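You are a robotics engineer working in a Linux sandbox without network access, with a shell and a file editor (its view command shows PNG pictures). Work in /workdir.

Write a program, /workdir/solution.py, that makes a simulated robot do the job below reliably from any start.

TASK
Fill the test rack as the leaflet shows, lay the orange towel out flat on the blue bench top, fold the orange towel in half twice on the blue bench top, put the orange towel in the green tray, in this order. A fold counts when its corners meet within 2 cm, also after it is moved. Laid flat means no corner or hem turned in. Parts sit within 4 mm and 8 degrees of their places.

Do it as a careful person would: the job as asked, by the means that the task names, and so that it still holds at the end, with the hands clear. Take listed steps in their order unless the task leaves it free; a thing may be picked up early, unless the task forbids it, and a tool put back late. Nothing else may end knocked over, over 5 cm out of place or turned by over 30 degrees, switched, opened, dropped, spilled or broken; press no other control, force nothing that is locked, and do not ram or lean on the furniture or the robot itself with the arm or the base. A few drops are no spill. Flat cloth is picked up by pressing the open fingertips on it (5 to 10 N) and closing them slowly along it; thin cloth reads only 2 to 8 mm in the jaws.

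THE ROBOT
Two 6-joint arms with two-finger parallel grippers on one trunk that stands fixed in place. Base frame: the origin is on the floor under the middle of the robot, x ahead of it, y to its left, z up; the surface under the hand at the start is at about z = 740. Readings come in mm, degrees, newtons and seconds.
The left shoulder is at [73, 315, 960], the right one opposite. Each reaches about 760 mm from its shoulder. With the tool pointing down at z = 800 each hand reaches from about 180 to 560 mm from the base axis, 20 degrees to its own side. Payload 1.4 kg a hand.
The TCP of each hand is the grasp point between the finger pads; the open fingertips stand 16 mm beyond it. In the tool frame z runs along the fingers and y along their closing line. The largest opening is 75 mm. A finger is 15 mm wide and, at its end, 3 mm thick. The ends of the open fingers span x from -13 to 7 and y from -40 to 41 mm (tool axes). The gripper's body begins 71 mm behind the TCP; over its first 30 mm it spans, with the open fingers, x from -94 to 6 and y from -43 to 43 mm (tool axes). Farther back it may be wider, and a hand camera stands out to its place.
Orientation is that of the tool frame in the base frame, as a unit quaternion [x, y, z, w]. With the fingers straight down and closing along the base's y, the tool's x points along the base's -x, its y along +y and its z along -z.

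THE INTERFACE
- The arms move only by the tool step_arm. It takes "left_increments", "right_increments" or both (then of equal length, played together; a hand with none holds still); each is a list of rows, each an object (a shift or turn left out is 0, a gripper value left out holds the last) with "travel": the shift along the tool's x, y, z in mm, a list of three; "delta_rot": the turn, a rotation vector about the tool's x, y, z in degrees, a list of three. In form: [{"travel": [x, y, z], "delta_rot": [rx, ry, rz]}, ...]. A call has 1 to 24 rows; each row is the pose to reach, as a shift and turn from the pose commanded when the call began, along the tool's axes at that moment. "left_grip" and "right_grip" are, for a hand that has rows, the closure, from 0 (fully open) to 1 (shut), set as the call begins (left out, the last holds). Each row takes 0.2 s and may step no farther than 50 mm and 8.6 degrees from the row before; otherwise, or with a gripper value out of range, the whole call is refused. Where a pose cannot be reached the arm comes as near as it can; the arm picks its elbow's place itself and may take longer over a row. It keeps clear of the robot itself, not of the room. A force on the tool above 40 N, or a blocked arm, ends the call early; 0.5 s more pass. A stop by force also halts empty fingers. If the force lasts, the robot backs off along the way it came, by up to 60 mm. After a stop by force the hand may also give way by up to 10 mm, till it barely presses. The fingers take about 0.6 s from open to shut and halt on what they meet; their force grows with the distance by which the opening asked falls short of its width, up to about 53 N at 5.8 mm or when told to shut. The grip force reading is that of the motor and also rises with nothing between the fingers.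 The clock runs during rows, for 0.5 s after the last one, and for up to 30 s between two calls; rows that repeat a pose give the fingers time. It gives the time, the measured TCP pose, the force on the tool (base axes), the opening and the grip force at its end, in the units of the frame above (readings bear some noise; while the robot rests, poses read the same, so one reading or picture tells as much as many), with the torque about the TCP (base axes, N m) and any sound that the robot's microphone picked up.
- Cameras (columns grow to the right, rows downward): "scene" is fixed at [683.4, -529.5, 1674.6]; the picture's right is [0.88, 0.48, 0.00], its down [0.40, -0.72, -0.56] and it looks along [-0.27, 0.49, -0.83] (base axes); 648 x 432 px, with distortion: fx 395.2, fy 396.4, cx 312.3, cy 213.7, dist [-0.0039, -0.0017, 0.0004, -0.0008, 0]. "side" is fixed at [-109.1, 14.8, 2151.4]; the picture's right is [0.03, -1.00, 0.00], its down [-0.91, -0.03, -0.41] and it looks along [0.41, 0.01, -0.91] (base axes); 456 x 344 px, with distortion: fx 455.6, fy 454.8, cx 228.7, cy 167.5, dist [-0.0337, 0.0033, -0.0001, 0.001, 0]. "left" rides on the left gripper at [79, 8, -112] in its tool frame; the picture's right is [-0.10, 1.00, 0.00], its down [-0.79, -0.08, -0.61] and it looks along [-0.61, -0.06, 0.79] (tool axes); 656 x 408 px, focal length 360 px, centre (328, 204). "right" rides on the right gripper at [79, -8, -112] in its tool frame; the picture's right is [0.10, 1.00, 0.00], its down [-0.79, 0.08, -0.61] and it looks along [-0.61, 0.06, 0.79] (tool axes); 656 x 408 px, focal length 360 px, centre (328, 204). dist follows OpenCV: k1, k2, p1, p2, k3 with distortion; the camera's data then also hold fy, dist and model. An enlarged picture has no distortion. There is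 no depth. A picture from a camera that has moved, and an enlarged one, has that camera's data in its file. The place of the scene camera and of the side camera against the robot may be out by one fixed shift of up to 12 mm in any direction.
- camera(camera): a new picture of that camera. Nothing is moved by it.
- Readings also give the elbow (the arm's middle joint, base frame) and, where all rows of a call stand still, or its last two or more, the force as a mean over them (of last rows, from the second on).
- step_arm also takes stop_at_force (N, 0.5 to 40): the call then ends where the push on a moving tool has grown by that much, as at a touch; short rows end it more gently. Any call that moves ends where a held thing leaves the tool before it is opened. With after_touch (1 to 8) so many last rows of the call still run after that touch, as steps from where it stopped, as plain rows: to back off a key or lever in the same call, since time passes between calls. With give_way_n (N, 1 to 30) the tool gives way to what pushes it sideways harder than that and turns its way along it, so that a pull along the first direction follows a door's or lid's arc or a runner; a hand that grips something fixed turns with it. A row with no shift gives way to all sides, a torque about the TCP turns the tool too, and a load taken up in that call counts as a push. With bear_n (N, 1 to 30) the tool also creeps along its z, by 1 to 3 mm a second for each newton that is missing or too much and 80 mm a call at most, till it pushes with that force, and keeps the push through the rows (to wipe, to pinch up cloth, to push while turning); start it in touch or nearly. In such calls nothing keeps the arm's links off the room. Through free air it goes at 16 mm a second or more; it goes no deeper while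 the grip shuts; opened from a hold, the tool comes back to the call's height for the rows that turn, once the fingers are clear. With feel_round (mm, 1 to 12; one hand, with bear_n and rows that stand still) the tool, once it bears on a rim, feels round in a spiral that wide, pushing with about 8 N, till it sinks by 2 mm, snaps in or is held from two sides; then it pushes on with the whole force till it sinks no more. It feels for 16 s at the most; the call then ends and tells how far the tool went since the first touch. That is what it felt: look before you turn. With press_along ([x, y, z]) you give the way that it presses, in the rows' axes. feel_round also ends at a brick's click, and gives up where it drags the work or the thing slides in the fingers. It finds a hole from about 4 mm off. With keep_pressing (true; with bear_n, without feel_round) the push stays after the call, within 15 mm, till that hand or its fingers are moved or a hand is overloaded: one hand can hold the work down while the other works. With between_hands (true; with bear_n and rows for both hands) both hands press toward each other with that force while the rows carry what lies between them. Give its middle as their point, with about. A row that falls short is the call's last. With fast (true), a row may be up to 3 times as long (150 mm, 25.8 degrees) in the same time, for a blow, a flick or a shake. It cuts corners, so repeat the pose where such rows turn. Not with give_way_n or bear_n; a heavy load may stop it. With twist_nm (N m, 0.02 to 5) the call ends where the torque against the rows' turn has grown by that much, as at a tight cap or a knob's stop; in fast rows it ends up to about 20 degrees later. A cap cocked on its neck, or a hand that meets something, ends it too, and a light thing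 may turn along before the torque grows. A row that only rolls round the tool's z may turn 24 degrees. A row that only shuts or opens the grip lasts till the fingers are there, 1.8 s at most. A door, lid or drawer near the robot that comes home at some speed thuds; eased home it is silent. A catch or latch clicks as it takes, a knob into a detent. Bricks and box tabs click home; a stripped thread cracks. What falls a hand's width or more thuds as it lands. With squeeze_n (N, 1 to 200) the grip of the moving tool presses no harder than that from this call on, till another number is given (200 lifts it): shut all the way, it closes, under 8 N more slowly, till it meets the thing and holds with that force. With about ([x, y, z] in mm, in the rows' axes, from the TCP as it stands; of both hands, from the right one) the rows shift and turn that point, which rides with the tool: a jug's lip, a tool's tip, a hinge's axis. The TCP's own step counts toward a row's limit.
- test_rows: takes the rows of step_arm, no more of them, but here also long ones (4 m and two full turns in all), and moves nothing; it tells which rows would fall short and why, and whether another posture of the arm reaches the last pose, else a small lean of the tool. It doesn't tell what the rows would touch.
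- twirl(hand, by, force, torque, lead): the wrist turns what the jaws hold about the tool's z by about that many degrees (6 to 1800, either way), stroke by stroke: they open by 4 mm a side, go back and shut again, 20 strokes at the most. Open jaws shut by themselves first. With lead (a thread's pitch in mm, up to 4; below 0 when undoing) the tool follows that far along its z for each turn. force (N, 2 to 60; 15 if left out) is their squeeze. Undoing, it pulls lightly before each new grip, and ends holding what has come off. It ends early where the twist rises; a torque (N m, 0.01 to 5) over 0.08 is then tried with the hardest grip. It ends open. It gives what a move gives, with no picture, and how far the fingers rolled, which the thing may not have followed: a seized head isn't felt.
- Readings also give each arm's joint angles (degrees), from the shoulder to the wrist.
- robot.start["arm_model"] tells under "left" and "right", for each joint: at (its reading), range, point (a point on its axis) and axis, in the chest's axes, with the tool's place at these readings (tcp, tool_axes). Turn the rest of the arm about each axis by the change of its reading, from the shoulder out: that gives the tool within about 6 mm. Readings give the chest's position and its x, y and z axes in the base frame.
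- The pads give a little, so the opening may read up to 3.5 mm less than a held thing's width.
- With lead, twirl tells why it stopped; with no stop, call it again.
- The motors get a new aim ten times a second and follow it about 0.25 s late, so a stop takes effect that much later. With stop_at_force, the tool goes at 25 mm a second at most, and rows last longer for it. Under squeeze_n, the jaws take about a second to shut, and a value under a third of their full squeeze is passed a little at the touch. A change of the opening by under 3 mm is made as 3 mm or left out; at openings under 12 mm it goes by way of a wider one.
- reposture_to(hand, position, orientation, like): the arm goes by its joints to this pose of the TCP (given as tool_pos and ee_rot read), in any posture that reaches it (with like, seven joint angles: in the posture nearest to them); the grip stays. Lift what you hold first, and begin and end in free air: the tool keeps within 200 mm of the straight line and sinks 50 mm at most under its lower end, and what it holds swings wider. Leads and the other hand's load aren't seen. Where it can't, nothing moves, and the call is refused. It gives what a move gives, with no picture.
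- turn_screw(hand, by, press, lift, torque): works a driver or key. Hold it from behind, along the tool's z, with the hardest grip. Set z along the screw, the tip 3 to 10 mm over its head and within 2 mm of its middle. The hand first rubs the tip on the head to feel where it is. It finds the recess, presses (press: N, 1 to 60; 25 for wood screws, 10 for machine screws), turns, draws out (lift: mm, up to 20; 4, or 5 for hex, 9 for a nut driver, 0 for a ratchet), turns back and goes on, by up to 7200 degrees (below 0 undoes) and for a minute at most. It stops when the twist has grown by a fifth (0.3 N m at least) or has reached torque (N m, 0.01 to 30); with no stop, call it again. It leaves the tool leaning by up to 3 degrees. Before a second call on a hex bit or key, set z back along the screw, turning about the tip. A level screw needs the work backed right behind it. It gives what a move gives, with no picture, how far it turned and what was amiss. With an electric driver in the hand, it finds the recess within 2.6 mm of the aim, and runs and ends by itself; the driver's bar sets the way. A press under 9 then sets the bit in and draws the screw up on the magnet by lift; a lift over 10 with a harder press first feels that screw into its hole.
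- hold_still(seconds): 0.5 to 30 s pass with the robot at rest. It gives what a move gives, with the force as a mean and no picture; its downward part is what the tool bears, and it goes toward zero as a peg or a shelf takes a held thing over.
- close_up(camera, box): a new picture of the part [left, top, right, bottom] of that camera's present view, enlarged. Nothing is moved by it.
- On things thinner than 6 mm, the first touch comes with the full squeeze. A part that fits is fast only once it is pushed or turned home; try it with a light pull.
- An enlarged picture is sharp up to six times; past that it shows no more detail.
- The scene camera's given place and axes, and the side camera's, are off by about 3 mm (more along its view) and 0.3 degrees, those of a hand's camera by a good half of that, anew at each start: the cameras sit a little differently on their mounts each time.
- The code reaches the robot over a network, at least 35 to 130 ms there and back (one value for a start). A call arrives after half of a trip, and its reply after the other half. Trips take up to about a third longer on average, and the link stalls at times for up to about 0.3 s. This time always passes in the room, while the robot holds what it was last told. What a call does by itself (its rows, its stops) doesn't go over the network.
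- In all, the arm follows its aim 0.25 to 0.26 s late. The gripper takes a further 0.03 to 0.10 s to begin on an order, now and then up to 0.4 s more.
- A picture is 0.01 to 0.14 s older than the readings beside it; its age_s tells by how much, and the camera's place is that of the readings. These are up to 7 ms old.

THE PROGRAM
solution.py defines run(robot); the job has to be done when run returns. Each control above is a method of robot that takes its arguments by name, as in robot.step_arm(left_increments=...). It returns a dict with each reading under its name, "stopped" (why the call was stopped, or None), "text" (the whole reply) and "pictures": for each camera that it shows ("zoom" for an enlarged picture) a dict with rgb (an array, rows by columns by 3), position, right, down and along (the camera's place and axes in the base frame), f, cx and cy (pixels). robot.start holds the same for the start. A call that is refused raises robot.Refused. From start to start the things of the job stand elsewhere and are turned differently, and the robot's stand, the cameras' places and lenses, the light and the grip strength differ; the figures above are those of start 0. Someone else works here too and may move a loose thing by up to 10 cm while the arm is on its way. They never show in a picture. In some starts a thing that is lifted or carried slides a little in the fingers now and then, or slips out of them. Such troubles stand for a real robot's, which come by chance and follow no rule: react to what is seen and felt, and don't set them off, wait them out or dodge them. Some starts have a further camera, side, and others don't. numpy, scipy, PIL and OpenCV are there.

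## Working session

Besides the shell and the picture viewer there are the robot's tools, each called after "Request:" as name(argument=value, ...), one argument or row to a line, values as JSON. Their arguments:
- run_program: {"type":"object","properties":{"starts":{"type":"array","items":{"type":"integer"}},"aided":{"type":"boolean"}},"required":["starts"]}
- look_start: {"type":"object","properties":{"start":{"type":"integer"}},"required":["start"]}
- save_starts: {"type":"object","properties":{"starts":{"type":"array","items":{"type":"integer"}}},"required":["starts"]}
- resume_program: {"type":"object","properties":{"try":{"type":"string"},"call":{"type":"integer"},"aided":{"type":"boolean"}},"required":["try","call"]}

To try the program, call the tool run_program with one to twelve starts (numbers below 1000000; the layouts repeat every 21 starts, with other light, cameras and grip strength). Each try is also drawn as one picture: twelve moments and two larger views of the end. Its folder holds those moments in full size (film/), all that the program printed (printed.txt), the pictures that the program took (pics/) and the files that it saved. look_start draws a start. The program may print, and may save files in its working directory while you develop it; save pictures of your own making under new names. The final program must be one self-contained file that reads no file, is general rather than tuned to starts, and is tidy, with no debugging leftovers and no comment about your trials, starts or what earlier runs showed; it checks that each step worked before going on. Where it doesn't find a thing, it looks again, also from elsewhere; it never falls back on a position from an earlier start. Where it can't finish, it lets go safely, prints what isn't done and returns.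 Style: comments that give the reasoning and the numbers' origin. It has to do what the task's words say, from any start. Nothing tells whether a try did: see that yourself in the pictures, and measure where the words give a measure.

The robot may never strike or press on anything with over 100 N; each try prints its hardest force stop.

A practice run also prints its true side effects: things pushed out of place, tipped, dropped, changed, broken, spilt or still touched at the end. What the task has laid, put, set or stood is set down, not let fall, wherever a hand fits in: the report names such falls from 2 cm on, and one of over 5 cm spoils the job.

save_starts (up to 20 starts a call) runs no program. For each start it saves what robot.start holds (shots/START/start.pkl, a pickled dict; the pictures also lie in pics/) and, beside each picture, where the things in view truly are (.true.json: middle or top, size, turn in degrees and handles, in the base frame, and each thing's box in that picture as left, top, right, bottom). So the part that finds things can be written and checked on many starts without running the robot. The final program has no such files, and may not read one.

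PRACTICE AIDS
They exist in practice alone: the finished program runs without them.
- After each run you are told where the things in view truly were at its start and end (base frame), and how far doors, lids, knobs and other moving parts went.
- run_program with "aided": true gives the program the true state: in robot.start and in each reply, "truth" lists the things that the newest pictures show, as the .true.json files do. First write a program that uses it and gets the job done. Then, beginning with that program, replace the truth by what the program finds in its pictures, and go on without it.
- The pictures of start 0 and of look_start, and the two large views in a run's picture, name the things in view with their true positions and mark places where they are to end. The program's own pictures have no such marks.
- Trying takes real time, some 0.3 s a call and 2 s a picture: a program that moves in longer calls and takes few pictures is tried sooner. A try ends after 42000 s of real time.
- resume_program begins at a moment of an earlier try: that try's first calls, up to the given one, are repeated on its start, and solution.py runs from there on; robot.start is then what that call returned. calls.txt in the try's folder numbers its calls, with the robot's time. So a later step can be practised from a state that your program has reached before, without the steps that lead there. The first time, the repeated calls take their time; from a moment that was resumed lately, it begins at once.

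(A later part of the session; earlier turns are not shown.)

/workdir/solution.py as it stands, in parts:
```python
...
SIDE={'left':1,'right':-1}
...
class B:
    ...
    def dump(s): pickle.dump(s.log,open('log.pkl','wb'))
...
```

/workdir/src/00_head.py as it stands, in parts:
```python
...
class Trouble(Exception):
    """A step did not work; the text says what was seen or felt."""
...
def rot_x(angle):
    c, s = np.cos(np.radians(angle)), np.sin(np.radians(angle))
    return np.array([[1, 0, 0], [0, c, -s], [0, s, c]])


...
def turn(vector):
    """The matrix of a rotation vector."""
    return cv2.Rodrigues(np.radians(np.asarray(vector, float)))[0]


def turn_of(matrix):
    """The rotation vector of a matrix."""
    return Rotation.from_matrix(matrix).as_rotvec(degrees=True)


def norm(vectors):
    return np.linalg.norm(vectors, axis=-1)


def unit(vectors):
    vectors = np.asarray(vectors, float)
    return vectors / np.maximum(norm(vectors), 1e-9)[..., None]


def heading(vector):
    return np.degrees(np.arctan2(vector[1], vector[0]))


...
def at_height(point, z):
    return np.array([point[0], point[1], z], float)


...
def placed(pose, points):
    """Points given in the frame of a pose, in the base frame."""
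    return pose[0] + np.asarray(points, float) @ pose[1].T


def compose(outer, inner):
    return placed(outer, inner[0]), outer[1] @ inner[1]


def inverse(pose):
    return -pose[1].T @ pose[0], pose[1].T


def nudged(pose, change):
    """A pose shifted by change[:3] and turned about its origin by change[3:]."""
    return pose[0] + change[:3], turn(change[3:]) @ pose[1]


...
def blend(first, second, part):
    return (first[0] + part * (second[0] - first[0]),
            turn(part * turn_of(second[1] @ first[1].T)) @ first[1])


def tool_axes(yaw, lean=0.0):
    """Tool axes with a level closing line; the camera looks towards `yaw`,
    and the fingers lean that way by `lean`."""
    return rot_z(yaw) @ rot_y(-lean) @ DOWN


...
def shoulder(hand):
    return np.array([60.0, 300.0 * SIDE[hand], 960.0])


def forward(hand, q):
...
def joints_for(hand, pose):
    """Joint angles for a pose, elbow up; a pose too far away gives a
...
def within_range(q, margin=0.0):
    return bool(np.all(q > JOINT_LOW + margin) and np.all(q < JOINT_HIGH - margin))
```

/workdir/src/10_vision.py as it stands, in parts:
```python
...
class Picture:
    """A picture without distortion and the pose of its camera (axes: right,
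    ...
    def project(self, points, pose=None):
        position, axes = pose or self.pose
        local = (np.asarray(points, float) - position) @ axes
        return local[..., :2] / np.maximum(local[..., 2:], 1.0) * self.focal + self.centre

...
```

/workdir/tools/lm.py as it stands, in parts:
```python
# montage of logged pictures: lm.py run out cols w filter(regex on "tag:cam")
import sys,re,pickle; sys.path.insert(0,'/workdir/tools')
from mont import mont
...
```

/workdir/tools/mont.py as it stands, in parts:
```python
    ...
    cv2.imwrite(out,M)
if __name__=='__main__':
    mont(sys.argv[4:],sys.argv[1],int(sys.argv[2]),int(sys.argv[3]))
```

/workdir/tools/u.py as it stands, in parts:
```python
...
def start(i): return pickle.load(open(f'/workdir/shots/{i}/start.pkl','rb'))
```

```bash
cd /workdir; python3 - <<'E'
import pickle,sys,numpy as np,re,glob,collections
c=collections.Counter()
for f in glob.glob('runs/00*/log.pkl'):
    L=pickle.load(open(f,'rb'))
    for l in L:
        t=l['text']
        for line in t.split('\n'):
            if not re.match(r'(time|left_|right_|chest|taken|right joints|left joints)',line): c[re.sub(r'[-\d.]*\d','N',line)[:420]]+=1
for k,v in c.most_common(14): print(v,repr(k))
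E
```

```text
60 'N times; it has an f, cx and cy of its own'
27 'heard: thud'
14 'heard: thud, thud'
5 'left hand out of reach, approached as far as the arm can: row N (row N: the arm would meet the other arm; short by N mm and N degrees)'
1 "stopped in row N (right hand): the force on the tool changed by as much as was asked; the commanded pose now lies on the row's line, as far along as the tool got"
```

```bash
cd /workdir; cat > src/20_motion.py <<'E'
# ------------------------------------------------------------------ motion

MAX_OPENING = 75.0
ROW_TRAVEL, ROW_TURN = 48.0, 8.3    # just inside the limits of a row
# Friction keeps each joint behind its command by about this much (command
# minus reading); the figures are brought up to date after each free move.
FRICTION_LAG = np.array([0.4, 1.1, 0.7, 0.55, 0.6, 0.7])
# The expected size of an arm's errors: an offset for each joint, then the
# shift and the turn of its camera on the mount.
ARM_ERRORS = np.array([2.0] * 6 + [1.5, 1.5, 2.5] + [0.2] * 3)


def line(start, end, step=40.0):
    """Poses along a straight line, at most `step` apart."""
    count = int(max(norm(end[0] - start[0]) / step,
                    norm(turn_of(end[1] @ start[1].T)) / (step / 6), 1) + 0.999)
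    return [blend(start, end, (k + 1) / count) for k in range(count)]


def swing(hand, start, end):
    """Poses between two others by way of the joints, which keeps them within
    reach; the height changes evenly."""
    first, last = joints_for(hand, start), joints_for(hand, end)
    count = int(max(norm(end[0] - start[0]) / 40, abs(last - first).max() / 7, 1) + 0.999)
    poses = []
    for part in np.arange(1, count + 1) / count:
        point, axes = forward(hand, first + part * (last - first))
        poses.append((at_height(point, start[0][2] + part * (end[0][2] - start[0][2])), axes))
    return poses


class Arm:
    """What an arm was told, what it reads, and how far its readings are out.

    `aim` is the pose last commanded, in the robot's own terms.  `goal` and
    `pose` are where the hand should be and is, in the room.
    """

    def __init__(self, hand, start):
        self.hand = hand
        self.errors = np.zeros(len(ARM_ERRORS))
        self.lag = np.array([-FRICTION_LAG, 0 * FRICTION_LAG, FRICTION_LAG])
        self.way = np.zeros(6, int)     # how each joint last turned: -1, 0 or 1
        self.take(start)
        self.target = self.read
        self.aim = forward(hand, self.read)
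        self.mount = compose(inverse(self.aim), Picture(hand, start["pictures"][hand]).read_pose)

    def take(self, reply):
        axes = Rotation.from_quat(reply[f"{self.hand}_ee_rot"]).as_matrix()
        self.read = joints_for(self.hand, (np.array(reply[f"{self.hand}_tool_pos"]), axes))
        self.width = reply[f"{self.hand}_grip_width"]
        self.force = np.array(reply[f"{self.hand}_ft_force"])

    def true_pose(self, read, errors=None):
        errors = self.errors if errors is None else errors
        return forward(self.hand, read + errors[:6])

    def reading_for(self, pose):
        return joints_for(self.hand, pose) - self.errors[:6]

    def true_mount(self, errors=None):
        return nudged(self.mount, (self.errors if errors is None else errors)[6:12])

    def camera_pose(self, picture, errors=None):
        read = joints_for(self.hand, compose(picture.read_pose, inverse(self.mount)))
        return compose(self.true_pose(read, errors), self.true_mount(errors))

    @property
    def pose(self):
        return self.true_pose(self.read)

    @property
    def goal(self):
        return self.true_pose(self.target)

    def reaches(self, pose, margin=0.0):
        return within_range(self.reading_for(pose), margin)

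    def lead(self, target):
        """The aim that brings the joints to `target`: each is led by its lag."""
        moving = abs(target - self.target) > 0.03
        self.way = np.where(moving, np.sign(target - self.target), self.way).astype(int)
        self.target = target
        return forward(self.hand, target + self.lag[self.way + 1, range(6)])

    def learn_lag(self, before):
        """A joint that has just turned freely shows its lag in that direction."""
        lag = joints_for(self.hand, self.aim) - self.read
        for joint in np.nonzero((self.read - before) * self.way > 0.25)[0]:
            if abs(lag[joint]) < 2 * FRICTION_LAG[joint] + 0.3:
                known = self.lag[self.way[joint] + 1]
                known[joint] += 0.35 * (lag[joint] - known[joint])


class Rig:
    """The robot's controls in terms of true poses."""

    def __init__(self, robot):
        self.robot = robot
        self.arms = {hand: Arm(hand, robot.start) for hand in SIDE}
        self.fixed = {name: Picture(name, data) for name, data in robot.start["pictures"].items()
                      if name not in SIDE}
        self.fixed_errors = {name: np.zeros(6) for name in self.fixed}
        self.reply = robot.start

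    def take(self, reply):
        self.reply = reply
        for arm in self.arms.values():
            arm.take(reply)

    def jump(self, hand, pose):
        """Go to a pose by the joints.  This also makes the aim known again
        after a call that has changed it by itself."""
        arm = self.arms[hand]
        arm.target = arm.read
        aim = arm.lead(arm.reading_for(pose))
        q, side = joints_for(hand, aim).tolist(), SIDE[hand]
        self.take(self.robot.reposture_to(
            hand=hand, position=aim[0].tolist(),
            orientation=Rotation.from_matrix(aim[1]).as_quat().tolist(),
            like=[-side * q[0], q[1], 0, q[2], q[3], 90 + side * q[4], side * q[5]]))
        arm.aim = aim

    def play(self, paths, free=True, **options):
        """Take the hands along their lists of poses, all in the same time.
        `free` says that they touch nothing on the way."""
        count = max(len(path) for path in paths.values())
        arms = [self.arms[hand] for hand in paths]
        rows = [[arm.aim for arm in arms]]
        for k in range(count):
            aims = [arm.lead(arm.reading_for(path[min(k, len(path) - 1)]))
                    for arm, path in zip(arms, paths.values())]
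            pairs = list(zip(rows[-1], aims))
            parts = int(max(max(norm(b[0] - a[0]) / ROW_TRAVEL,
                                norm(turn_of(b[1] @ a[1].T)) / ROW_TURN) for a, b in pairs)) + 1
            rows += [[blend(a, b, (n + 1) / parts) for a, b in pairs] for n in range(parts)]
        before = [arm.read for arm in arms]
        for first in range(1, len(rows), 24):
            self.send(arms, rows[first:first + 24], options)
        if free:
            for arm, read in zip(arms, before):
                arm.learn_lag(read)

    def send(self, arms, rows, options):
        increments = {}
        for arm, aims in zip(arms, zip(*rows)):
            steps = [compose(inverse(arm.aim), aim) for aim in aims]
            increments[f"{arm.hand}_increments"] = [
                {"travel": shift.tolist(), "delta_rot": turn_of(axes).tolist()} for shift, axes in steps]
            arm.aim = aims[-1]
        self.take(self.robot.step_arm(**increments, **options))
        if self.reply["stopped"] or "out of reach" in self.reply["text"]:
            for arm in arms:
                arm.target, arm.aim = arm.read, forward(arm.hand, arm.read)
            raise Trouble(f"a move ended early: {self.reply['stopped'] or 'out of reach'}")

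    def move(self, hand, *poses, step=40.0, hold=1, **options):
        """Go through the poses along straight lines, then rest for `hold` rows."""
        path = [self.arms[hand].goal]
        for pose in poses:
            path += line(path[-1], pose, step)
        self.play({hand: path[1:] + path[-1:] * hold}, **options)

    def grip(self, hands, opening, rows=1, **options):
        grips = {f"{hand}_grip": 1 - opening / MAX_OPENING for hand in hands}
        self.play({hand: [self.arms[hand].goal] * rows for hand in hands}, False, **grips, **options)

    def place_picture(self, picture):
        if picture.camera in SIDE:
            picture.pose = self.arms[picture.camera].camera_pose(picture)
        else:
            picture.pose = nudged(picture.read_pose, self.fixed_errors[picture.camera])
        return picture

    def look(self, camera, points=None):
        """A new picture with its camera's true pose, enlarged to the given
        points if they fill only a part of it."""
        if points is not None:
            if camera in SIDE:
                arm = self.arms[camera]
                whole = Picture(camera, self.robot.start["pictures"][camera])
                whole.pose = compose(arm.pose, arm.true_mount())
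            else:
                whole = self.place_picture(self.fixed[camera])
            pixels = whole.project(points)
            size = np.maximum(np.ptp(pixels, axis=0), whole.size / 6)
            size = whole.size * min((size / whole.size).max(), 1)
            corner = np.clip((pixels.min(0) + pixels.max(0) - size) / 2, 0, whole.size - size)
            if size[0] < 0.9 * whole.size[0]:
                reply = self.robot.close_up(camera=camera, box=[int(v) for v in (*corner, *(corner + size))])
                return self.place_picture(Picture(camera, reply["pictures"]["zoom"]))
        return self.place_picture(Picture(camera, self.robot.camera(camera=camera)["pictures"][camera]))


# --------------------------------------------------------------- clearance

CHEST = np.array([[-75, -445, 815], [165, 445, 895]])   # the plate that carries the arms


def hand_points(opening):
    """Points all over a hand, in its tool frame.  The fingers are wedges that
    grow from their tips to the gripper's body; the camera is a small cube."""
    points = [(x, side * (opening / 2 + thick * (3 + 22 * part)), 16 - 87 * part)
              for part in np.linspace(0, 1, 9)
              for x in np.linspace(-13 - 81 * part, 7, 3 + int(8 * part))
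              for side in (-1, 1) for thick in (0, 1)]
    points += [(x, y, z) for x in (-94, -60, -25, 6) for y in (-43, 0, 43) for z in (-71, -120, -170)]
    points += [(x, y, z) for x in (35, 62, 96) for y in (-24, 24) for z in (-95, -130)]
    return np.array(points, float)


def box_distance(points, box):
    return norm(np.maximum(np.maximum(box[0] - points, points - box[1]), 0))


E
cat > exp/dev.py <<'E'


# ---- dev only
import pickle, time, traceback
np.set_printoptions(precision=1, suppress=True, linewidth=200)
LOG = []
class Logged:
    def __init__(s, robot):
        s.r = robot; s.start = robot.start; s.Refused = robot.Refused; s.t0 = time.time()
        LOG.append(dict(call='start', args={}, reply=dict(robot.start)))
    def __getattr__(s, name):
        def f(**k):
            try: r = getattr(s.r, name)(**k)
            except s.r.Refused as e:
                LOG.append(dict(call=name, args=k, refused=str(e))); raise
            LOG.append(dict(call=name, args=k, reply=dict(r))); return r
        return f
def ncalls(): return sum(1 for l in LOG if 'reply' in l) - 1
def note(tag, **k):
    LOG.append(dict(note=tag, n=ncalls(), **k))
def say(*a):
    t = [l['reply']['time'] for l in LOG if 'reply' in l and 'time' in l['reply']][-1]
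    with open('say.txt', 'a') as f: print(f'[{ncalls()} {t:.0f}s]', *a, file=f)
def truth(name):
    return [t for t in LOG[0]['reply']['truth'] if name in t['name']]
def run(robot):
    try: main(Logged(robot))
    except Exception:
        say(traceback.format_exc()); print(traceback.format_exc()[-600:])
    finally:
        pickle.dump(LOG, open('log.pkl', 'wb'))
E
cat > exp/e3.py <<'E'
def view_pose(arm, target, axes, distance, pixel):
    mount = arm.true_mount()
    ray = axes @ mount[1] @ unit([(pixel[0]-328)/360, (pixel[1]-204)/360, 1])
    return target - distance*ray - axes @ mount[0], axes
def okay(arm, pose, bx):
    P = placed(pose, hand_points(75))
    return arm.reaches(pose, 3) and box_distance(P, CHEST).min() > 25 and P[:,2].min() > 835 and P[:,0].max() < bx+90 and pose[0][0] > 190
def goto(rig, h, pose):
    a = rig.arms[h]; g = a.goal
    z = 900
    up = (at_height(g[0], max(g[0][2], z)), g[1]); over = (at_height(pose[0], max(pose[0][2], z)), pose[1])
    rig.play({h: line(g, up) + swing(h, up, over) + line(over, pose) + [pose]})
    say(h, 'err', a.pose[0]-pose[0], np.round(a.read-a.target, 2).tolist())
def main(robot):
    rig = Rig(robot); rng = np.random.default_rng(1)
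    rack = at_height(truth('test rack')[0]['centre'], RACK_TOP); bx = rack[0]+270
    items = sorted({tuple(t['centre']) for t in robot.start['truth'] if 'bottle' in t['name'] or t['name'].startswith('sample')}, key=lambda c: c[1])
    items = np.array(items)
    park = {h: (np.array([230, 560*SIDE[h], 1000.]), tool_axes(55*SIDE[h])) for h in SIDE}
    for h in SIDE: rig.jump(h, park[h])
    box = rack + np.array([[x, y, 0] for x in (-90, 90) for y in (-140, 140)])
    for c in rig.fixed:
        rig.look(c); note('whole'); rig.look(c, box); note('rack')
        rig.look(c, np.concatenate([items+60, items-60])); note('items')
    for h in ('right', 'left'):
        arm = rig.arms[h]; C = []
        for _ in range(6000):
            axes = tool_axes(rng.uniform(-130, 130), rng.uniform(-20, 65)) @ rot_x(rng.uniform(-25, 25))
            d = rng.uniform(230, 700); pose = view_pose(arm, rack, axes, d, (328, 85))
            cam = compose(pose, arm.mount)[0]
            if okay(arm, pose, bx) and (cam[2]-rack[2])/d > .42 and pose[0][2] < 1200 and pose[0][1]*SIDE[h] < 560 and pose[0][1]*SIDE[h] > -120: C.append(pose)
        Q = np.array([arm.reading_for(p) for p in C]); say(h, len(C), Q.min(0), Q.max(0))
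        S = [0]; W = np.array([1, 1, 1, 1, 1, .5])
        while len(S) < min(10, len(C)): S.append(int(np.argmax(np.min(norm((Q[:, None]-Q[S])*W), 1))))
        S.sort(key=lambda k: Q[k][5])
        for k in S:
            goto(rig, h, C[k]); rig.look(h, box); note('rack')
        rig.look(h); note('tips')
        if h == 'right':
            for c in items[:2]:
                pose = view_pose(arm, c, tool_axes(50, 15), 280, (328, 120))
                if okay(arm, pose, bx): goto(rig, h, pose); rig.look(h); note('survey')
            goto(rig, h, park[h])
    h = 'left'; arm = rig.arms[h]
    for c in items:
        for lean in range(0, 45, 3):
            ok = [p for p in [(at_height(c, 784) - 75*tool_axes(y, lean)[:, 2], tool_axes(y, lean)) for y in heading(c-shoulder(h)) + rng.permutation(np.arange(-90, 91, 15))] if arm.reaches(p, 3) and box_distance(placed(p, hand_points(75)), CHEST).min() > 20]
            if ok: break
        if ok:
            goto(rig, h, ok[0]); rig.look(h); note('hover', item=c)
            rig.look(h, c + np.array([[x, y, z] for x in (-35, 35) for y in (-35, 35) for z in (-35, 45)])); note('near', item=c)
    for y in (120, 300, 480):
        pose = (np.array([bx-170, y, 1020.]), tool_axes(0, 10))
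        if arm.reaches(pose): goto(rig, h, pose); rig.look(h); note('survey')
E
cat > build.sh <<'E'
#!/bin/bash
# build.sh [exp files...] : dev build; build.sh final : final program
cd /workdir
if [ "$1" = final ]; then cat src/*.py | grep -v '# DEV$' > solution.py
else (cat src/*.py | sed 's/^def run(robot)/def main(robot)/'; cat exp/dev.py "$@") > solution.py; fi
python3 -m py_compile solution.py && wc -l solution.py
E
chmod +x build.sh; ./build.sh exp/e3.py; python3 -c "import pyflakes" ; python3 -c "import pylint"
```

```text
671 solution.pyTraceback (most recent call last):
  File "<string>", line 1, in <module>
    import pyflakes
ModuleNotFoundError: No module named 'pyflakes'
Traceback (most recent call last):
  File "<string>", line 1, in <module>
    import pylint
ModuleNotFoundError: No module named 'pylint'
```

```bash
cd /workdir; cat > tools/fake.py <<'E'
# smoke test: fake.py START  (kinematic robot, stale pictures)
import sys,os,importlib.util,numpy as np
sys.path.insert(0,'/workdir/tools')
import u
from scipy.spatial.transform import Rotation as Ro
def load(path='/workdir/solution.py'):
    spec=importlib.util.spec_from_file_location('sol',path); S=importlib.util.module_from_spec(spec); spec.loader.exec_module(S); return S
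class Fake:
    class Refused(Exception): pass
    def __init__(s,i,S):
        s.S=S; s.start=u.start(i); s.start['truth']=u.truth(i); s.t=0; s.n=0
        s.p={h:(np.array(s.start[h+'_tool_pos']),Ro.from_quat(s.start[h+'_ee_rot']).as_matrix()) for h in ('left','right')}
        s.m={h:S.compose(S.inverse(s.p[h]),S.Picture(h,s.start['pictures'][h]).read_pose) for h in s.p}; s.w={h:75. for h in s.p}
    def rep(s):
        r=dict(time=s.t,stopped=None,text='',pictures={})
        for h,(p,R) in s.p.items(): r.update({h+'_tool_pos':p.tolist(),h+'_ee_rot':Ro.from_matrix(R).as_quat().tolist(),h+'_grip_width':s.w[h],h+'_ft_force':[0,0,0]})
        return r
    def reposture_to(s,hand,position,orientation,like=None):
        s.p[hand]=(np.array(position),Ro.from_quat(orientation).as_matrix()); s.t+=1.5; return s.rep()
    def step_arm(s,**k):
        for h in s.p:
            rows=k.get(h+'_increments')
            if not rows: continue
            assert 1<=len(rows)<=24; p0,R0=s.p[h]; a,b=np.zeros(3),np.eye(3)
            for r in rows:
                t,R=np.array(r['travel']),Ro.from_rotvec(r['delta_rot'],degrees=True).as_matrix()
                assert np.linalg.norm(t-a)<=50 and np.degrees(Ro.from_matrix(R@b.T).magnitude())<=8.6; a,b=t,R
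            s.p[h]=(p0+R0@a,R0@b); n=len(rows)
            if h+'_grip' in k: assert 0<=k[h+'_grip']<=1; s.w[h]=75*(1-k[h+'_grip'])
        s.t+=.2*n+.6; return s.rep()
    def pic(s,c):
        d=dict(s.start['pictures'][c])
        if c in s.p:
            p,R=s.S.compose(s.p[c],s.m[c]); d.update(position=p,right=R[:,0],down=R[:,1],along=R[:,2])
        return d
    def camera(s,camera): return dict(pictures={camera:s.pic(camera)},text='')
    def close_up(s,camera,box): return dict(pictures={'zoom':s.pic(camera)},text='')
    def hold_still(s,seconds): s.t+=seconds; return s.rep()
if __name__=='__main__':
    S=load(); os.makedirs('/tmp/fake',exist_ok=True); os.chdir('/tmp/fake')
    if os.path.exists('say.txt'): os.remove('say.txt')
    f=Fake(int(sys.argv[1]),S); S.run(f); print('time',f.t,'calls',S.ncalls())
E
for i in 1 13; do python3 tools/fake.py $i; grep -v err /tmp/fake/say.txt; done
```

```text
time 110.6 calls 79
[8 3s] right 897 [ -69.5  -65.7   63.2    1.9  -45.4 -108.9] [ 60.8  48.2 155.5  80.   46.2 108.9]
[34 50s] left 114 [-78.1 -31.5  38.8  16.5 -43.3 -76.8] [-10.6  46.5 125.2  79.9  25.9  44.8]
time 112.80000000000001 calls 78
[8 3s] right 372 [ -26.4  -54.6   87.6   36.1  -23.6 -108.4] [ 75.1  35.6 148.9  80.   41.4 108.2]
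[31 42s] left 345 [ -76.5  -42.    50.9   15.8  -45.3 -105.1] [ -6.6  53.1 144.2  80.   11.6 106.7]
```

Request:
run_program(
  starts=[1,13,5,8,17,2,24,30],
  aided=true,
)

```text
start 1: the program ran to its end; ended at 23 s after 17 calls; force stops 0; side effects: none; picture: runs/006_start1/film.png
truly, at the start (base frame, mm): acidity test bottle middle [476.0, 260.0, 776.0], turned 53.0 degrees; sample vial middle [406.0, 388.0, 770.0], turned -119.0 degrees; ammonia test bottle middle [444.0, 504.0, 776.0], turned -142.0 degrees; sample vial middle [396.0, 260.0, 770.0], turned -59.0 degrees; nitrite test bottle middle [482.0, 328.0, 776.0], turned -44.0 degrees; sample vial middle [426.0, 136.0, 770.0], turned 92.0 degrees; sample cup middle [548.0, 113.0, 765.0], turned -94.0 degrees; orange towel middle [693.0, 331.0, 762.0], its own corners [[704.0, 366.0, 743.0], [755.0, 250.0, 744.0], [684.0, 229.0, 778.0], [619.0, 435.0, 744.0]], 28% lying open; blue bench top top [715.0, -10.0, 740.0], turned -90.0 degrees; green tray top [630.0, -350.0, 744.0], turned -90.0 degrees; test rack middle [445.0, -330.0, 754.0], turned -90.0 degrees
truly, at the end (base frame, mm): acidity test bottle middle [476.0, 260.0, 776.0], turned 53.0 degrees; sample vial middle [406.0, 388.0, 770.0], turned -119.0 degrees; ammonia test bottle middle [444.0, 504.0, 776.0], turned -142.0 degrees; sample vial middle [396.0, 260.0, 770.0], turned -59.0 degrees; nitrite test bottle middle [482.0, 328.0, 776.0], turned -44.0 degrees; sample vial middle [426.0, 136.0, 770.0], turned 92.0 degrees; sample cup middle [548.0, 113.0, 765.0], turned -94.0 degrees; orange towel middle [693.0, 331.0, 762.0], its own corners [[704.0, 366.0, 743.0], [755.0, 250.0, 744.0], [684.0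, 229.0, 778.0], [619.0, 435.0, 744.0]], 28% lying open; blue bench top top [715.0, -10.0, 740.0], turned -90.0 degrees; green tray top [630.0, -350.0, 744.0], turned -90.0 degrees; test rack middle [445.0, -330.0, 754.0], turned -90.0 degrees; towel tray middle [630.0, -350.0, 755.0], turned -90.0 degrees
   goto(rig, h, C[k]); rig.look(h, box); note('rack')
    ~~~~^^^^^^^^^^^^^^
  File "solution.py", line 629, in goto
    rig.play({h: line(g, up) + swing(h, up, over) + line(over, pose) + [pose]})
    ~~~~~~~~^^^^^^^^^^^^^^^^^^^^^^^^^^^^^^^^^^^^^^^^^^^^^^^^^^^^^^^^^^^^^^^^^^^
  File "solution.py", line 510, in play
    self.send(arms, rows[first:first + 24], options)
    ~~~~~~~~~^^^^^^^^^^^^^^^^^^^^^^^^^^^^^^^^^^^^^^^
  File "solution.py", line 526, in send
    raise Trouble(f"a move ended early: {self.reply['stopped'] or 'out of reach'}")
<run_path>.Trouble: a move ended early: out of reach

start 13: the program ran to its end; ended at 118 s after 78 calls; force stops 0; side effects: none; picture: runs/006_start13/film.png
truly, at the start (base frame, mm): acidity test bottle middle [400.0, 319.0, 776.0], turned -92.0 degrees; sample vial middle [218.0, 647.0, 770.0], turned 97.0 degrees; ammonia test bottle middle [263.0, 638.0, 776.0], turned 92.0 degrees; sample vial middle [317.0, 596.0, 770.0], turned 66.0 degrees; nitrite test bottle middle [266.0, 244.0, 776.0], turned 164.0 degrees; sample vial middle [194.0, 238.0, 770.0], turned 86.0 degrees; sample cup middle [279.0, 416.0, 765.0], turned -15.0 degrees; orange towel middle [446.0, 458.0, 762.0], its own corners [[443.0, 495.0, 743.0], [523.0, 397.0, 744.0], [455.0, 357.0, 777.0], [343.0, 534.0, 743.0]], 27% lying open; blue bench top top [515.0, 190.0, 740.0], turned -90.0 degrees; green tray top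 [430.0, -150.0, 744.0], turned -90.0 degrees; test rack middle [245.0, -130.0, 754.0], turned -90.0 degrees; towel tray middle [430.0, -150.0, 755.0], turned -90.0 degrees
truly, at the end (base frame, mm): acidity test bottle middle [400.0, 319.0, 776.0], turned -92.0 degrees; sample vial middle [218.0, 647.0, 770.0], turned 97.0 degrees; ammonia test bottle middle [263.0, 638.0, 776.0], turned 92.0 degrees; sample vial middle [317.0, 596.0, 770.0], turned 66.0 degrees; nitrite test bottle middle [266.0, 244.0, 776.0], turned 164.0 degrees; sample vial middle [194.0, 238.0, 770.0], turned 86.0 degrees; sample cup middle [279.0, 416.0, 765.0], turned -15.0 degrees; orange towel middle [446.0, 458.0, 762.0], its own corners [[443.0, 495.0, 743.0], [523.0, 397.0, 744.0], [455.0, 357.0, 777.0], [343.0, 534.0, 743.0]], 27% lying open; blue bench top top [515.0, 190.0, 740.0], turned -90.0 degrees; green tray top [430.0, -150.0, 744.0], turned -90.0 degrees; barley pellet pack middle [315.0, -845.0, 759.0], turned -89.0 degrees; liner patch pack middle [400.0, -845.0, 753.0], turned -91.0 degrees

start 5: the program ran to its end; ended at 29 s after 19 calls; force stops 0; side effects: none; picture: runs/006_start5/film.png
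truly, at the start (base frame, mm): acidity test bottle middle [274.0, 206.0, 776.0], turned 4.0 degrees; sample vial middle [358.0, 500.0, 770.0], turned -143.0 degrees; ammonia test bottle middle [393.0, 420.0, 776.0], turned 23.0 degrees; sample vial middle [388.0, 197.0, 770.0], turned -143.0 degrees; nitrite test bottle middle [326.0, 398.0, 776.0], turned -82.0 degrees; sample vial middle [452.0, 145.0, 770.0], turned 159.0 degrees; sample cup middle [391.0, 123.0, 765.0], turned -116.0 degrees; orange towel middle [486.0, 238.0, 761.0], its own corners [[498.0, 267.0, 743.0], [546.0, 149.0, 743.0], [466.0, 154.0, 799.0], [413.0, 343.0, 743.0]], 31% lying open; blue bench top top [615.0, -10.0, 740.0], turned -90.0 degrees; green tray top [530.0, -350.0, 744.0], turned -90.0 degrees; test rack middle [345.0, -330.0, 754.0], turned -90.0 degrees
truly, at the end (base frame, mm): acidity test bottle middle [274.0, 206.0, 776.0], turned 4.0 degrees; sample vial middle [358.0, 500.0, 770.0], turned -143.0 degrees; ammonia test bottle middle [393.0, 420.0, 776.0], turned 23.0 degrees; sample vial middle [388.0, 197.0, 770.0], turned -143.0 degrees; nitrite test bottle middle [326.0, 398.0, 776.0], turned -82.0 degrees; sample vial middle [452.0, 145.0, 770.0], turned 159.0 degrees; sample cup middle [391.0, 123.0, 765.0], turned -116.0 degrees; orange towel middle [486.0, 238.0, 761.0], its own corners [[498.0, 267.0, 743.0], [546.0, 149.0, 743.0], [466.0, 154.0, 799.0], [413.0, 343.0, 743.0]], 31% lying open; blue bench top top [615.0, -10.0, 740.0], turned -90.0 degrees; green tray top [530.0, -350.0, 744.0], turned -90.0 degrees; test rack middle [345.0, -330.0, 754.0], turned -90.0 degrees; towel tray middle [530.0, -350.0, 755.0], turned -90.0 degrees
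   goto(rig, h, C[k]); rig.look(h, box); note('rack')
    ~~~~^^^^^^^^^^^^^^
  File "solution.py", line 629, in goto
    rig.play({h: line(g, up) + swing(h, up, over) + line(over, pose) + [pose]})
    ~~~~~~~~^^^^^^^^^^^^^^^^^^^^^^^^^^^^^^^^^^^^^^^^^^^^^^^^^^^^^^^^^^^^^^^^^^^
  File "solution.py", line 510, in play
    self.send(arms, rows[first:first + 24], options)
    ~~~~~~~~~^^^^^^^^^^^^^^^^^^^^^^^^^^^^^^^^^^^^^^^
  File "solution.py", line 526, in send
    raise Trouble(f"a move ended early: {self.reply['stopped'] or 'out of reach'}")
<run_path>.Trouble: a move ended early: out of reach

start 8: the program ran to its end; ended at 32 s after 22 calls; force stops 0; side effects: none; picture: runs/006_start8/film.png
truly, at the start (base frame, mm): acidity test bottle middle [499.0, 165.0, 776.0], turned -43.0 degrees; sample vial middle [479.0, 270.0, 770.0], turned -167.0 degrees; ammonia test bottle middle [425.0, 250.0, 776.0], turned 99.0 degrees; sample vial middle [388.0, 361.0, 770.0], turned -110.0 degrees; nitrite test bottle middle [464.0, 405.0, 776.0], turned -126.0 degrees; sample vial middle [349.0, 227.0, 770.0], turned -14.0 degrees; sample cup middle [438.0, 125.0, 765.0], turned 31.0 degrees; orange towel middle [647.0, 346.0, 761.0], its own corners [[647.0, 380.0, 743.0], [723.0, 279.0, 743.0], [654.0, 245.0, 773.0], [550.0, 420.0, 743.0]], 28% lying open; blue bench top top [665.0, 40.0, 740.0], turned -90.0 degrees; green tray top [580.0, -300.0, 744.0], turned -90.0 degrees; test rack middle [395.0, -280.0, 754.0], turned -90.0 degrees
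truly, at the end (base frame, mm): acidity test bottle middle [499.0, 165.0, 776.0], turned -43.0 degrees; sample vial middle [479.0, 270.0, 770.0], turned -167.0 degrees; ammonia test bottle middle [425.0, 250.0, 776.0], turned 99.0 degrees; sample vial middle [388.0, 361.0, 770.0], turned -110.0 degrees; nitrite test bottle middle [464.0, 405.0, 776.0], turned -126.0 degrees; sample vial middle [349.0, 227.0, 770.0], turned -14.0 degrees; sample cup middle [438.0, 125.0, 765.0], turned 31.0 degrees; orange towel middle [647.0, 346.0, 761.0], its own corners [[647.0, 380.0, 743.0], [723.0, 279.0, 743.0], [654.0, 245.0, 773.0], [550.0, 420.0, 743.0]], 28% lying open; blue bench top top [665.0, 40.0, 740.0], turned -90.0 degrees; green tray top [580.0, -300.0, 744.0], turned -90.0 degrees; test rack middle [395.0, -280.0, 754.0], turned -90.0 degrees; towel tray middle [580.0, -300.0, 755.0], turned -90.0 degrees
   goto(rig, h, C[k]); rig.look(h, box); note('rack')
    ~~~~^^^^^^^^^^^^^^
  File "solution.py", line 629, in goto
    rig.play({h: line(g, up) + swing(h, up, over) + line(over, pose) + [pose]})
    ~~~~~~~~^^^^^^^^^^^^^^^^^^^^^^^^^^^^^^^^^^^^^^^^^^^^^^^^^^^^^^^^^^^^^^^^^^^
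  File "solution.py", line 510, in play
    self.send(arms, rows[first:first + 24], options)
    ~~~~~~~~~^^^^^^^^^^^^^^^^^^^^^^^^^^^^^^^^^^^^^^^
  File "solution.py", line 526, in send
    raise Trouble(f"a move ended early: {self.reply['stopped'] or 'out of reach'}")
<run_path>.Trouble: a move ended early: out of reach

start 17: the program ran to its end; ended at 124 s after 82 calls; force stops 0; side effects: none; picture: runs/006_start17/film.png
truly, at the start (base frame, mm): acidity test bottle middle [520.0, 427.0, 776.0], turned -41.0 degrees; sample vial middle [289.0, 486.0, 770.0], turned 70.0 degrees; ammonia test bottle middle [396.0, 317.0, 776.0], turned -81.0 degrees; sample vial middle [363.0, 187.0, 770.0], turned 166.0 degrees; nitrite test bottle middle [435.0, 438.0, 776.0], turned -155.0 degrees; sample vial middle [306.0, 429.0, 770.0], turned 145.0 degrees; sample cup middle [378.0, 125.0, 765.0], turned 15.0 degrees; orange towel middle [568.0, 289.0, 762.0], its own corners [[568.0, 323.0, 743.0], [645.0, 220.0, 743.0], [572.0, 188.0, 771.0], [470.0, 364.0, 743.0]], 28% lying open; blue bench top top [615.0, -10.0, 740.0], turned -90.0 degrees; green tray top [530.0, -350.0, 744.0], turned -90.0 degrees; test rack middle [345.0, -330.0, 754.0], turned -90.0 degrees
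truly, at the end (base frame, mm): acidity test bottle middle [520.0, 427.0, 776.0], turned -41.0 degrees; sample vial middle [289.0, 486.0, 770.0], turned 70.0 degrees; ammonia test bottle middle [396.0, 317.0, 776.0], turned -81.0 degrees; sample vial middle [363.0, 187.0, 770.0], turned 166.0 degrees; nitrite test bottle middle [435.0, 438.0, 776.0], turned -155.0 degrees; sample vial middle [306.0, 429.0, 770.0], turned 145.0 degrees; sample cup middle [378.0, 125.0, 765.0], turned 15.0 degrees; orange towel middle [568.0, 289.0, 762.0], its own corners [[568.0, 323.0, 743.0], [645.0, 220.0, 743.0], [572.0, 188.0, 771.0], [470.0, 364.0, 743.0]], 28% lying open; blue bench top top [615.0, -10.0, 740.0], turned -90.0 degrees; green tray top [530.0, -350.0, 744.0], turned -90.0 degrees; test rack middle [345.0, -330.0, 754.0], turned -90.0 degrees; towel tray middle [530.0, -350.0, 755.0], turned -90.0 degrees

start 2: the program ran to its end; ended at 119 s after 80 calls; force stops 0; side effects: none; picture: runs/006_start2/film.png
truly, at the start (base frame, mm): acidity test bottle middle [346.0, 180.0, 776.0], turned 147.0 degrees; sample vial middle [256.0, 543.0, 770.0], turned -137.0 degrees; ammonia test bottle middle [334.0, 466.0, 776.0], turned -174.0 degrees; sample vial middle [322.0, 677.0, 770.0], turned 18.0 degrees; nitrite test bottle middle [279.0, 426.0, 776.0], turned 30.0 degrees; sample vial middle [295.0, 317.0, 770.0], turned 164.0 degrees; sample cup middle [356.0, 570.0, 765.0], turned 17.0 degrees; orange towel middle [499.0, 417.0, 762.0], its own corners [[495.0, 453.0, 743.0], [576.0, 357.0, 743.0], [509.0, 313.0, 776.0], [395.0, 492.0, 743.0]], 28% lying open; blue bench top top [565.0, 140.0, 740.0], turned -90.0 degrees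; green tray top [480.0, -200.0, 744.0], turned -90.0 degrees; test rack middle [295.0, -180.0, 754.0], turned -90.0 degrees; towel tray middle [480.0, -200.0, 755.0], turned -90.0 degrees
truly, at the end (base frame, mm): acidity test bottle middle [346.0, 180.0, 776.0], turned 147.0 degrees; sample vial middle [256.0, 543.0, 770.0], turned -137.0 degrees; ammonia test bottle middle [334.0, 466.0, 776.0], turned -174.0 degrees; sample vial middle [322.0, 677.0, 770.0], turned 18.0 degrees; nitrite test bottle middle [279.0, 426.0, 776.0], turned 30.0 degrees; sample vial middle [295.0, 317.0, 770.0], turned 164.0 degrees; sample cup middle [356.0, 570.0, 765.0], turned 17.0 degrees; orange towel middle [499.0, 417.0, 762.0], its own corners [[495.0, 453.0, 743.0], [576.0, 357.0, 743.0], [509.0, 313.0, 776.0], [395.0, 492.0, 743.0]], 28% lying open; blue bench top top [565.0, 140.0, 740.0], turned -90.0 degrees; green tray top [480.0, -200.0, 744.0], turned -90.0 degrees; test strip pack middle [280.0, -895.0, 756.0], turned -89.0 degrees; barley pellet pack middle [365.0, -895.0, 759.0], turned -89.0 degrees; test kit leaflet middle [766.0, 145.0, 873.0], turned -80.0 degrees

start 24: the program ran to its end; ended at 25 s after 17 calls; force stops 0; side effects: none; picture: runs/006_start24/film.png
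truly, at the start (base frame, mm): acidity test bottle middle [320.0, 118.0, 776.0], turned 98.0 degrees; sample vial middle [312.0, 366.0, 770.0], turned -126.0 degrees; ammonia test bottle middle [368.0, 273.0, 776.0], turned -117.0 degrees; sample vial middle [250.0, 183.0, 770.0], turned 18.0 degrees; nitrite test bottle middle [246.0, 306.0, 776.0], turned 120.0 degrees; sample vial middle [360.0, 526.0, 770.0], turned 39.0 degrees; sample cup middle [266.0, 545.0, 765.0], turned -128.0 degrees; orange towel middle [521.0, 330.0, 762.0], its own corners [[524.0, 367.0, 743.0], [600.0, 263.0, 743.0], [531.0, 225.0, 767.0], [423.0, 412.0, 743.0]], 28% lying open; blue bench top top [565.0, 40.0, 740.0], turned -90.0 degrees; green tray top [480.0, -300.0, 744.0], turned -90.0 degrees; test rack middle [295.0, -280.0, 754.0], turned -90.0 degrees; towel tray middle [480.0, -300.0, 755.0], turned -90.0 degrees
truly, at the end (base frame, mm): acidity test bottle middle [320.0, 118.0, 776.0], turned 98.0 degrees; sample vial middle [312.0, 366.0, 770.0], turned -126.0 degrees; ammonia test bottle middle [368.0, 273.0, 776.0], turned -117.0 degrees; sample vial middle [250.0, 183.0, 770.0], turned 18.0 degrees; nitrite test bottle middle [246.0, 306.0, 776.0], turned 120.0 degrees; sample vial middle [360.0, 526.0, 770.0], turned 39.0 degrees; sample cup middle [266.0, 545.0, 765.0], turned -128.0 degrees; orange towel middle [521.0, 330.0, 762.0], its own corners [[524.0, 367.0, 743.0], [600.0, 263.0, 743.0], [531.0, 225.0, 767.0], [423.0, 412.0, 743.0]], 28% lying open; blue bench top top [565.0, 40.0, 740.0], turned -90.0 degrees; green tray top [480.0, -300.0, 744.0], turned -90.0 degrees; test rack middle [295.0, -280.0, 754.0], turned -90.0 degrees; towel tray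 middle [480.0, -300.0, 755.0], turned -90.0 degrees
   goto(rig, h, C[k]); rig.look(h, box); note('rack')
    ~~~~^^^^^^^^^^^^^^
  File "solution.py", line 629, in goto
    rig.play({h: line(g, up) + swing(h, up, over) + line(over, pose) + [pose]})
    ~~~~~~~~^^^^^^^^^^^^^^^^^^^^^^^^^^^^^^^^^^^^^^^^^^^^^^^^^^^^^^^^^^^^^^^^^^^
  File "solution.py", line 510, in play
    self.send(arms, rows[first:first + 24], options)
    ~~~~~~~~~^^^^^^^^^^^^^^^^^^^^^^^^^^^^^^^^^^^^^^^
  File "solution.py", line 526, in send
    raise Trouble(f"a move ended early: {self.reply['stopped'] or 'out of reach'}")
<run_path>.Trouble: a move ended early: out of reach

start 30: the program ran to its end; ended at 35 s after 22 calls; force stops 0; side effects: none; picture: runs/006_start30/film.png
truly, at the start (base frame, mm): acidity test bottle middle [422.0, 537.0, 776.0], turned -66.0 degrees; sample vial middle [350.0, 457.0, 770.0], turned -60.0 degrees; ammonia test bottle middle [505.0, 534.0, 776.0], turned -121.0 degrees; sample vial middle [348.0, 148.0, 770.0], turned 41.0 degrees; nitrite test bottle middle [523.0, 188.0, 776.0], turned -74.0 degrees; sample vial middle [451.0, 277.0, 770.0], turned -173.0 degrees; sample cup middle [385.0, 285.0, 765.0], turned 109.0 degrees; orange towel middle [598.0, 319.0, 761.0], its own corners [[591.0, 348.0, 742.0], [681.0, 266.0, 744.0], [616.0, 220.0, 774.0], [487.0, 381.0, 743.0]], 28% lying open; blue bench top top [665.0, 40.0, 740.0], turned -90.0 degrees; green tray top [580.0, -300.0, 744.0], turned -90.0 degrees; test rack middle [395.0, -280.0, 754.0], turned -90.0 degrees
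truly, at the end (base frame, mm): acidity test bottle middle [422.0, 537.0, 776.0], turned -66.0 degrees; sample vial middle [350.0, 457.0, 770.0], turned -60.0 degrees; ammonia test bottle middle [505.0, 534.0, 776.0], turned -121.0 degrees; sample vial middle [348.0, 148.0, 770.0], turned 41.0 degrees; nitrite test bottle middle [523.0, 188.0, 776.0], turned -74.0 degrees; sample vial middle [451.0, 277.0, 770.0], turned -173.0 degrees; sample cup middle [385.0, 285.0, 765.0], turned 109.0 degrees; orange towel middle [598.0, 319.0, 761.0], its own corners [[591.0, 348.0, 742.0], [681.0, 266.0, 744.0], [616.0, 220.0, 774.0], [487.0, 381.0, 743.0]], 28% lying open; blue bench top top [665.0, 40.0, 740.0], turned -90.0 degrees; green tray top [580.0, -300.0, 744.0], turned -90.0 degrees; test rack middle [395.0, -280.0, 754.0], turned -90.0 degrees; towel tray middle [580.0, -300.0, 755.0], turned -90.0 degrees
   goto(rig, h, C[k]); rig.look(h, box); note('rack')
    ~~~~^^^^^^^^^^^^^^
  File "solution.py", line 629, in goto
    rig.play({h: line(g, up) + swing(h, up, over) + line(over, pose) + [pose]})
    ~~~~~~~~^^^^^^^^^^^^^^^^^^^^^^^^^^^^^^^^^^^^^^^^^^^^^^^^^^^^^^^^^^^^^^^^^^^
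  File "solution.py", line 510, in play
    self.send(arms, rows[first:first + 24], options)
    ~~~~~~~~~^^^^^^^^^^^^^^^^^^^^^^^^^^^^^^^^^^^^^^^
  File "solution.py", line 526, in send
    raise Trouble(f"a move ended early: {self.reply['stopped'] or 'out of reach'}")
<run_path>.Trouble: a move ended early: out of reach
```

```bash
cd /workdir; cat > tools/lg.py <<'E'
import sys,pickle,re,numpy as np
sys.path.insert(0,'/workdir/tools')
from fake import load
np.set_printoptions(precision=1,suppress=True,linewidth=200)
class U(pickle.Unpickler):
    def find_class(s,m,n):
        if m in('<run_path>','sol','__main__'): return getattr(U.S,n)
        return super().find_class(m,n)
def log(run,S=None):
    U.S=S; return U(open(f'/workdir/runs/{run}/log.pkl','rb')).load()
def extra(r): return [l for l in r['text'].split('\n') if not re.match(r'(time|left_|right_|chest|taken|right joints|left joints|truth)',l)]
E
python3 - <<'E'
import sys; sys.path.insert(0,'tools')
from lg import *
for s in (1,5,8,24,30):
    L=log(f'006_start{s}'); r=[l for l in L if l.get('call')=='step_arm'][-1]['reply']
    print(s,extra(r),r['right_tool_pos'],r['right_joint angles'])
E
cat runs/006_start17/say.txt | cut -c1-110 | head -30
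```

```text
1 ["right hand out of reach, approached as far as the arm can: row 12 (row 12: the arm would meet the robot's body; short by 9.0 mm and 4.0 degrees)"] [229.5, -287.5, 940.8] [1.9, -45.7, 0.0, 143.8, 51.6, 94.6, 27.4]
5 ["right hand out of reach, approached as far as the arm can: row 12 (row 12: the arm would meet the robot's body; short by 6.0 mm and 4.0 degrees)"] [204.4, -259.3, 925.6] [41.1, -36.1, 0.0, 143.4, 61.3, 124.0, 51.8]
8 ["right hand out of reach, approached as far as the arm can: row 6 (row 6: the arm would meet the robot's body; short by 13.0 mm and 4.0 degrees)"] [199.7, -303.2, 977.0] [-10.3, -47.3, 0.0, 134.8, 65.6, 79.0, -13.4]
24 ["right hand out of reach, approached as far as the arm can: row 6 (row 6: the arm would meet the robot's body; short by 13.0 mm and 5.0 degrees)"] [215.1, -265.2, 934.3] [20.1, -30.9, 0.0, 136.9, 59.3, 102.5, 21.3]
30 ["right hand out of reach, approached as far as the arm can: row 5 (row 5: the arm would meet the robot's body; short by 16.0 mm and 3.0 degrees)"] [210.1, -300.9, 967.4] [1.7, -49.5, 0.0, 138.4, 60.2, 88.1, -14.1]
[8 3s] right 760 [ -64.4  -48.9   80.7   24.3  -42.  -108.8] [ 61.3  40.1 153.6  80.   43.4 109. ]
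[9 10s] right err [-1.   3.8 -1.2] [0.09, 0.18, 0.3, 0.01, 0.99, 0.17]
[12 16s] right err [-0.5  0.5  1.3] [0.03, -0.61, -0.03, 0.05, 0.21, 0.05]
[14 20s] right err [-1.1 -3.2  0.9] [-0.51, -0.55, -0.09, 0.27, -0.57, 0.53]
[16 24s] right err [-5.   1.1 -4.9] [0.35, 0.7, 0.38, 0.38, 0.07, -0.35]
[18 27s] right err [-1.3 -0.3 -1.6] [-0.04, -0.05, 0.31, -0.17, -0.45, -0.33]
[20 31s] right err [-0.7  0.1  1.9] [-0.06, -0.5, 0.28, -0.0, 0.1, 0.14]
[22 34s] right err [1.4 1.  0.4] [0.1, 0.1, -0.2, -0.13, 0.1, -0.13]
[24 36s] right err [ 0.8 -1.5  1.7] [0.52, -0.71, 0.06, -0.45, -0.77, -0.42]
[26 40s] right err [-2.6 -0.9 -3.9] [-0.27, 1.1, -0.19, 0.57, 0.1, 0.37]
[28 44s] right err [-1.4 -1.4 -1.1] [-0.28, -0.1, 0.21, -0.41, -0.31, 0.02]
[31 50s] right err [-1.1  1.4  2.8] [0.36, -0.67, 0.54, -0.53, -0.47, -0.27]
[33 52s] right err [2.5 3.9 8.2] [0.03, -0.52, -0.77, -0.29, -0.08, 0.14]
[36 59s] right err [-1.1  1.1 -3.7] [-0.28, 0.51, 0.35, 0.14, 0.37, -0.16]
[36 59s] left 113 [-77.4 -32.1  37.1  10.4 -44.6 -85. ] [-14.3  47.  124.   80.   18.1  24.2]
[38 67s] left err [-1.8 -0.6 -1.1] [-0.42, -0.06, 0.12, 0.2, 0.59, -0.02]
[40 69s] left err [-2.6  0.7  1.6] [0.04, -0.62, 0.14, 0.37, -0.2, 0.0]
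[42 72s] left err [-3.5 -3.3  0.7] [-0.55, 0.04, -0.17, -0.07, 0.05, 0.39]
[44 76s] left err [ 1.1  3.6 -1.1] [0.41, -0.12, 0.4, 0.04, 0.15, 0.04]
[46 78s] left err [-0.2  2.4  4.6] [0.31, -0.61, -0.28, 0.35, -0.09, 0.02]
[48 81s] left err [-0.5  0.7 -4.8] [-0.03, 0.66, -0.17, 0.38, 0.1, -0.21]
[50 83s] left err [-0.6  0.3 -0.8] [0.02, -0.11, 0.3, -0.23, -0.15, 0.12]
[52 86s] left err [ 1.   1.9 -1.5] [0.14, -0.43, 0.97, -0.69, 0.21, 0.11]
[54 88s] left err [-0.6  0.5  4.2] [0.08, -0.29, -0.65, 0.62, -0.2, -0.17]
[56 91s] left err [ 0.6 -0.5 -1.3] [-0.03, -0.14, 0.53, -0.53, 0.14, 0.05]
[59 95s] left err [-1.   2.2 -3. ] [0.21, 0.13, 0.56, -0.33, -0.05, -0.25]
[62 99s] left err [-2.   1.5 -2. ] [0.06, 0.25, 0.2, 0.17, 0.19, -0.01]
[65 103s] left err [-0.2  0.9 -2.3] [-0.18, 0.6, -0.24, 0.13, 0.64, -0.12]
[68 106s] left err [ 1.5  2.8 12.2] [0.02, -1.85, 0.72, -0.43, 0.78, -0.31]
[72 113s] left err [-2.4  1.8 -1. ] [0.05, 0.15, 0.08, 0.1, 0.86, -0.01]
```

```bash
cd /workdir; cat >> tools/lg.py <<'E'
class Done(BaseException): pass
class Replay:
    class Refused(Exception): pass
    def __init__(s,L,stop=10**9):
        s.C=[l for l in L if 'call' in l]; s.start=s.C[0]['reply']; s.k=0; s.stop=stop
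    def __getattr__(s,name):
        def f(**k):
            s.k+=1
            if s.k>=len(s.C) or s.k>s.stop: raise Done('end')
            c=s.C[s.k]
            if c['call']!=name: raise Done(f"diverged at {s.k}: {name} vs {c['call']}")
            if 'refused' in c: raise s.Refused(c['refused'])
            return c['reply']
        return f
def aims(L,S):
    "yields (entry, aim poses after call, rows)"
    from scipy.spatial.transform import Rotation as Ro
    aim={}
    for l in L:
        rows={}
        if l.get('call')=='reposture_to' and 'reply' in l: a=l['args']; aim[a['hand']]=(np.array(a['position']),Ro.from_quat(a['orientation']).as_matrix())
        if l.get('call')=='step_arm' and 'reply' in l:
            for h in ('left','right'):
                if h+'_increments' in l['args'] and h in aim:
                    rows[h]=[aim[h]]+[S.compose(aim[h],(np.array(r['travel']),S.turn(r['delta_rot']))) for r in l['args'][h+'_increments']]; aim[h]=rows[h][-1]
        yield l,dict(aim),rows
def readq(S,r,h):
    from scipy.spatial.transform import Rotation as Ro
    return S.joints_for(h,(np.array(r[h+'_tool_pos']),Ro.from_quat(r[h+'_ee_rot']).as_matrix()))
E
python3 - <<'E'
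import sys; sys.path.insert(0,'tools')
from lg import *
import cv2
S=load(); D=[]
for s in (13,17,2,1,5,8,24,30):
    L=log(f'006_start{s}')
    for l,aim,rows in aims(L,S):
        for h,R in rows.items():
            if extra(l['reply']) or len(R)<4 or len(R)==25: continue
            Q=np.array([S.joints_for(h,p) for p in R]); v=Q[-2]-Q[-3]
            D.append((s,h=='left',v,Q[-1]-readq(S,l['reply'],h),Q[-1]))
img=np.full((700,1500,3),255,np.uint8)
for j in range(6):
    ox,oy=250+500*(j%3),175+350*(j//3)
    cv2.line(img,(ox-240,oy),(ox+240,oy),(0,0,0)); cv2.line(img,(ox,oy-170),(ox,oy+170),(0,0,0))
    for k in(-2,-1,1,2): cv2.line(img,(ox-240,oy-70*k),(ox+240,oy-70*k),(220,220,220))
    for s,h,v,lag,q in D:
        c={13:(255,0,0),17:(0,160,0),2:(0,0,255)}.get(s,(120,120,120))
        cv2.circle(img,(int(ox+v[j]*30),int(oy-lag[j]*70)),3,c,-1 if h else 1)
cv2.imwrite('v/m.png',img)
E
```

```text
(no output)
```

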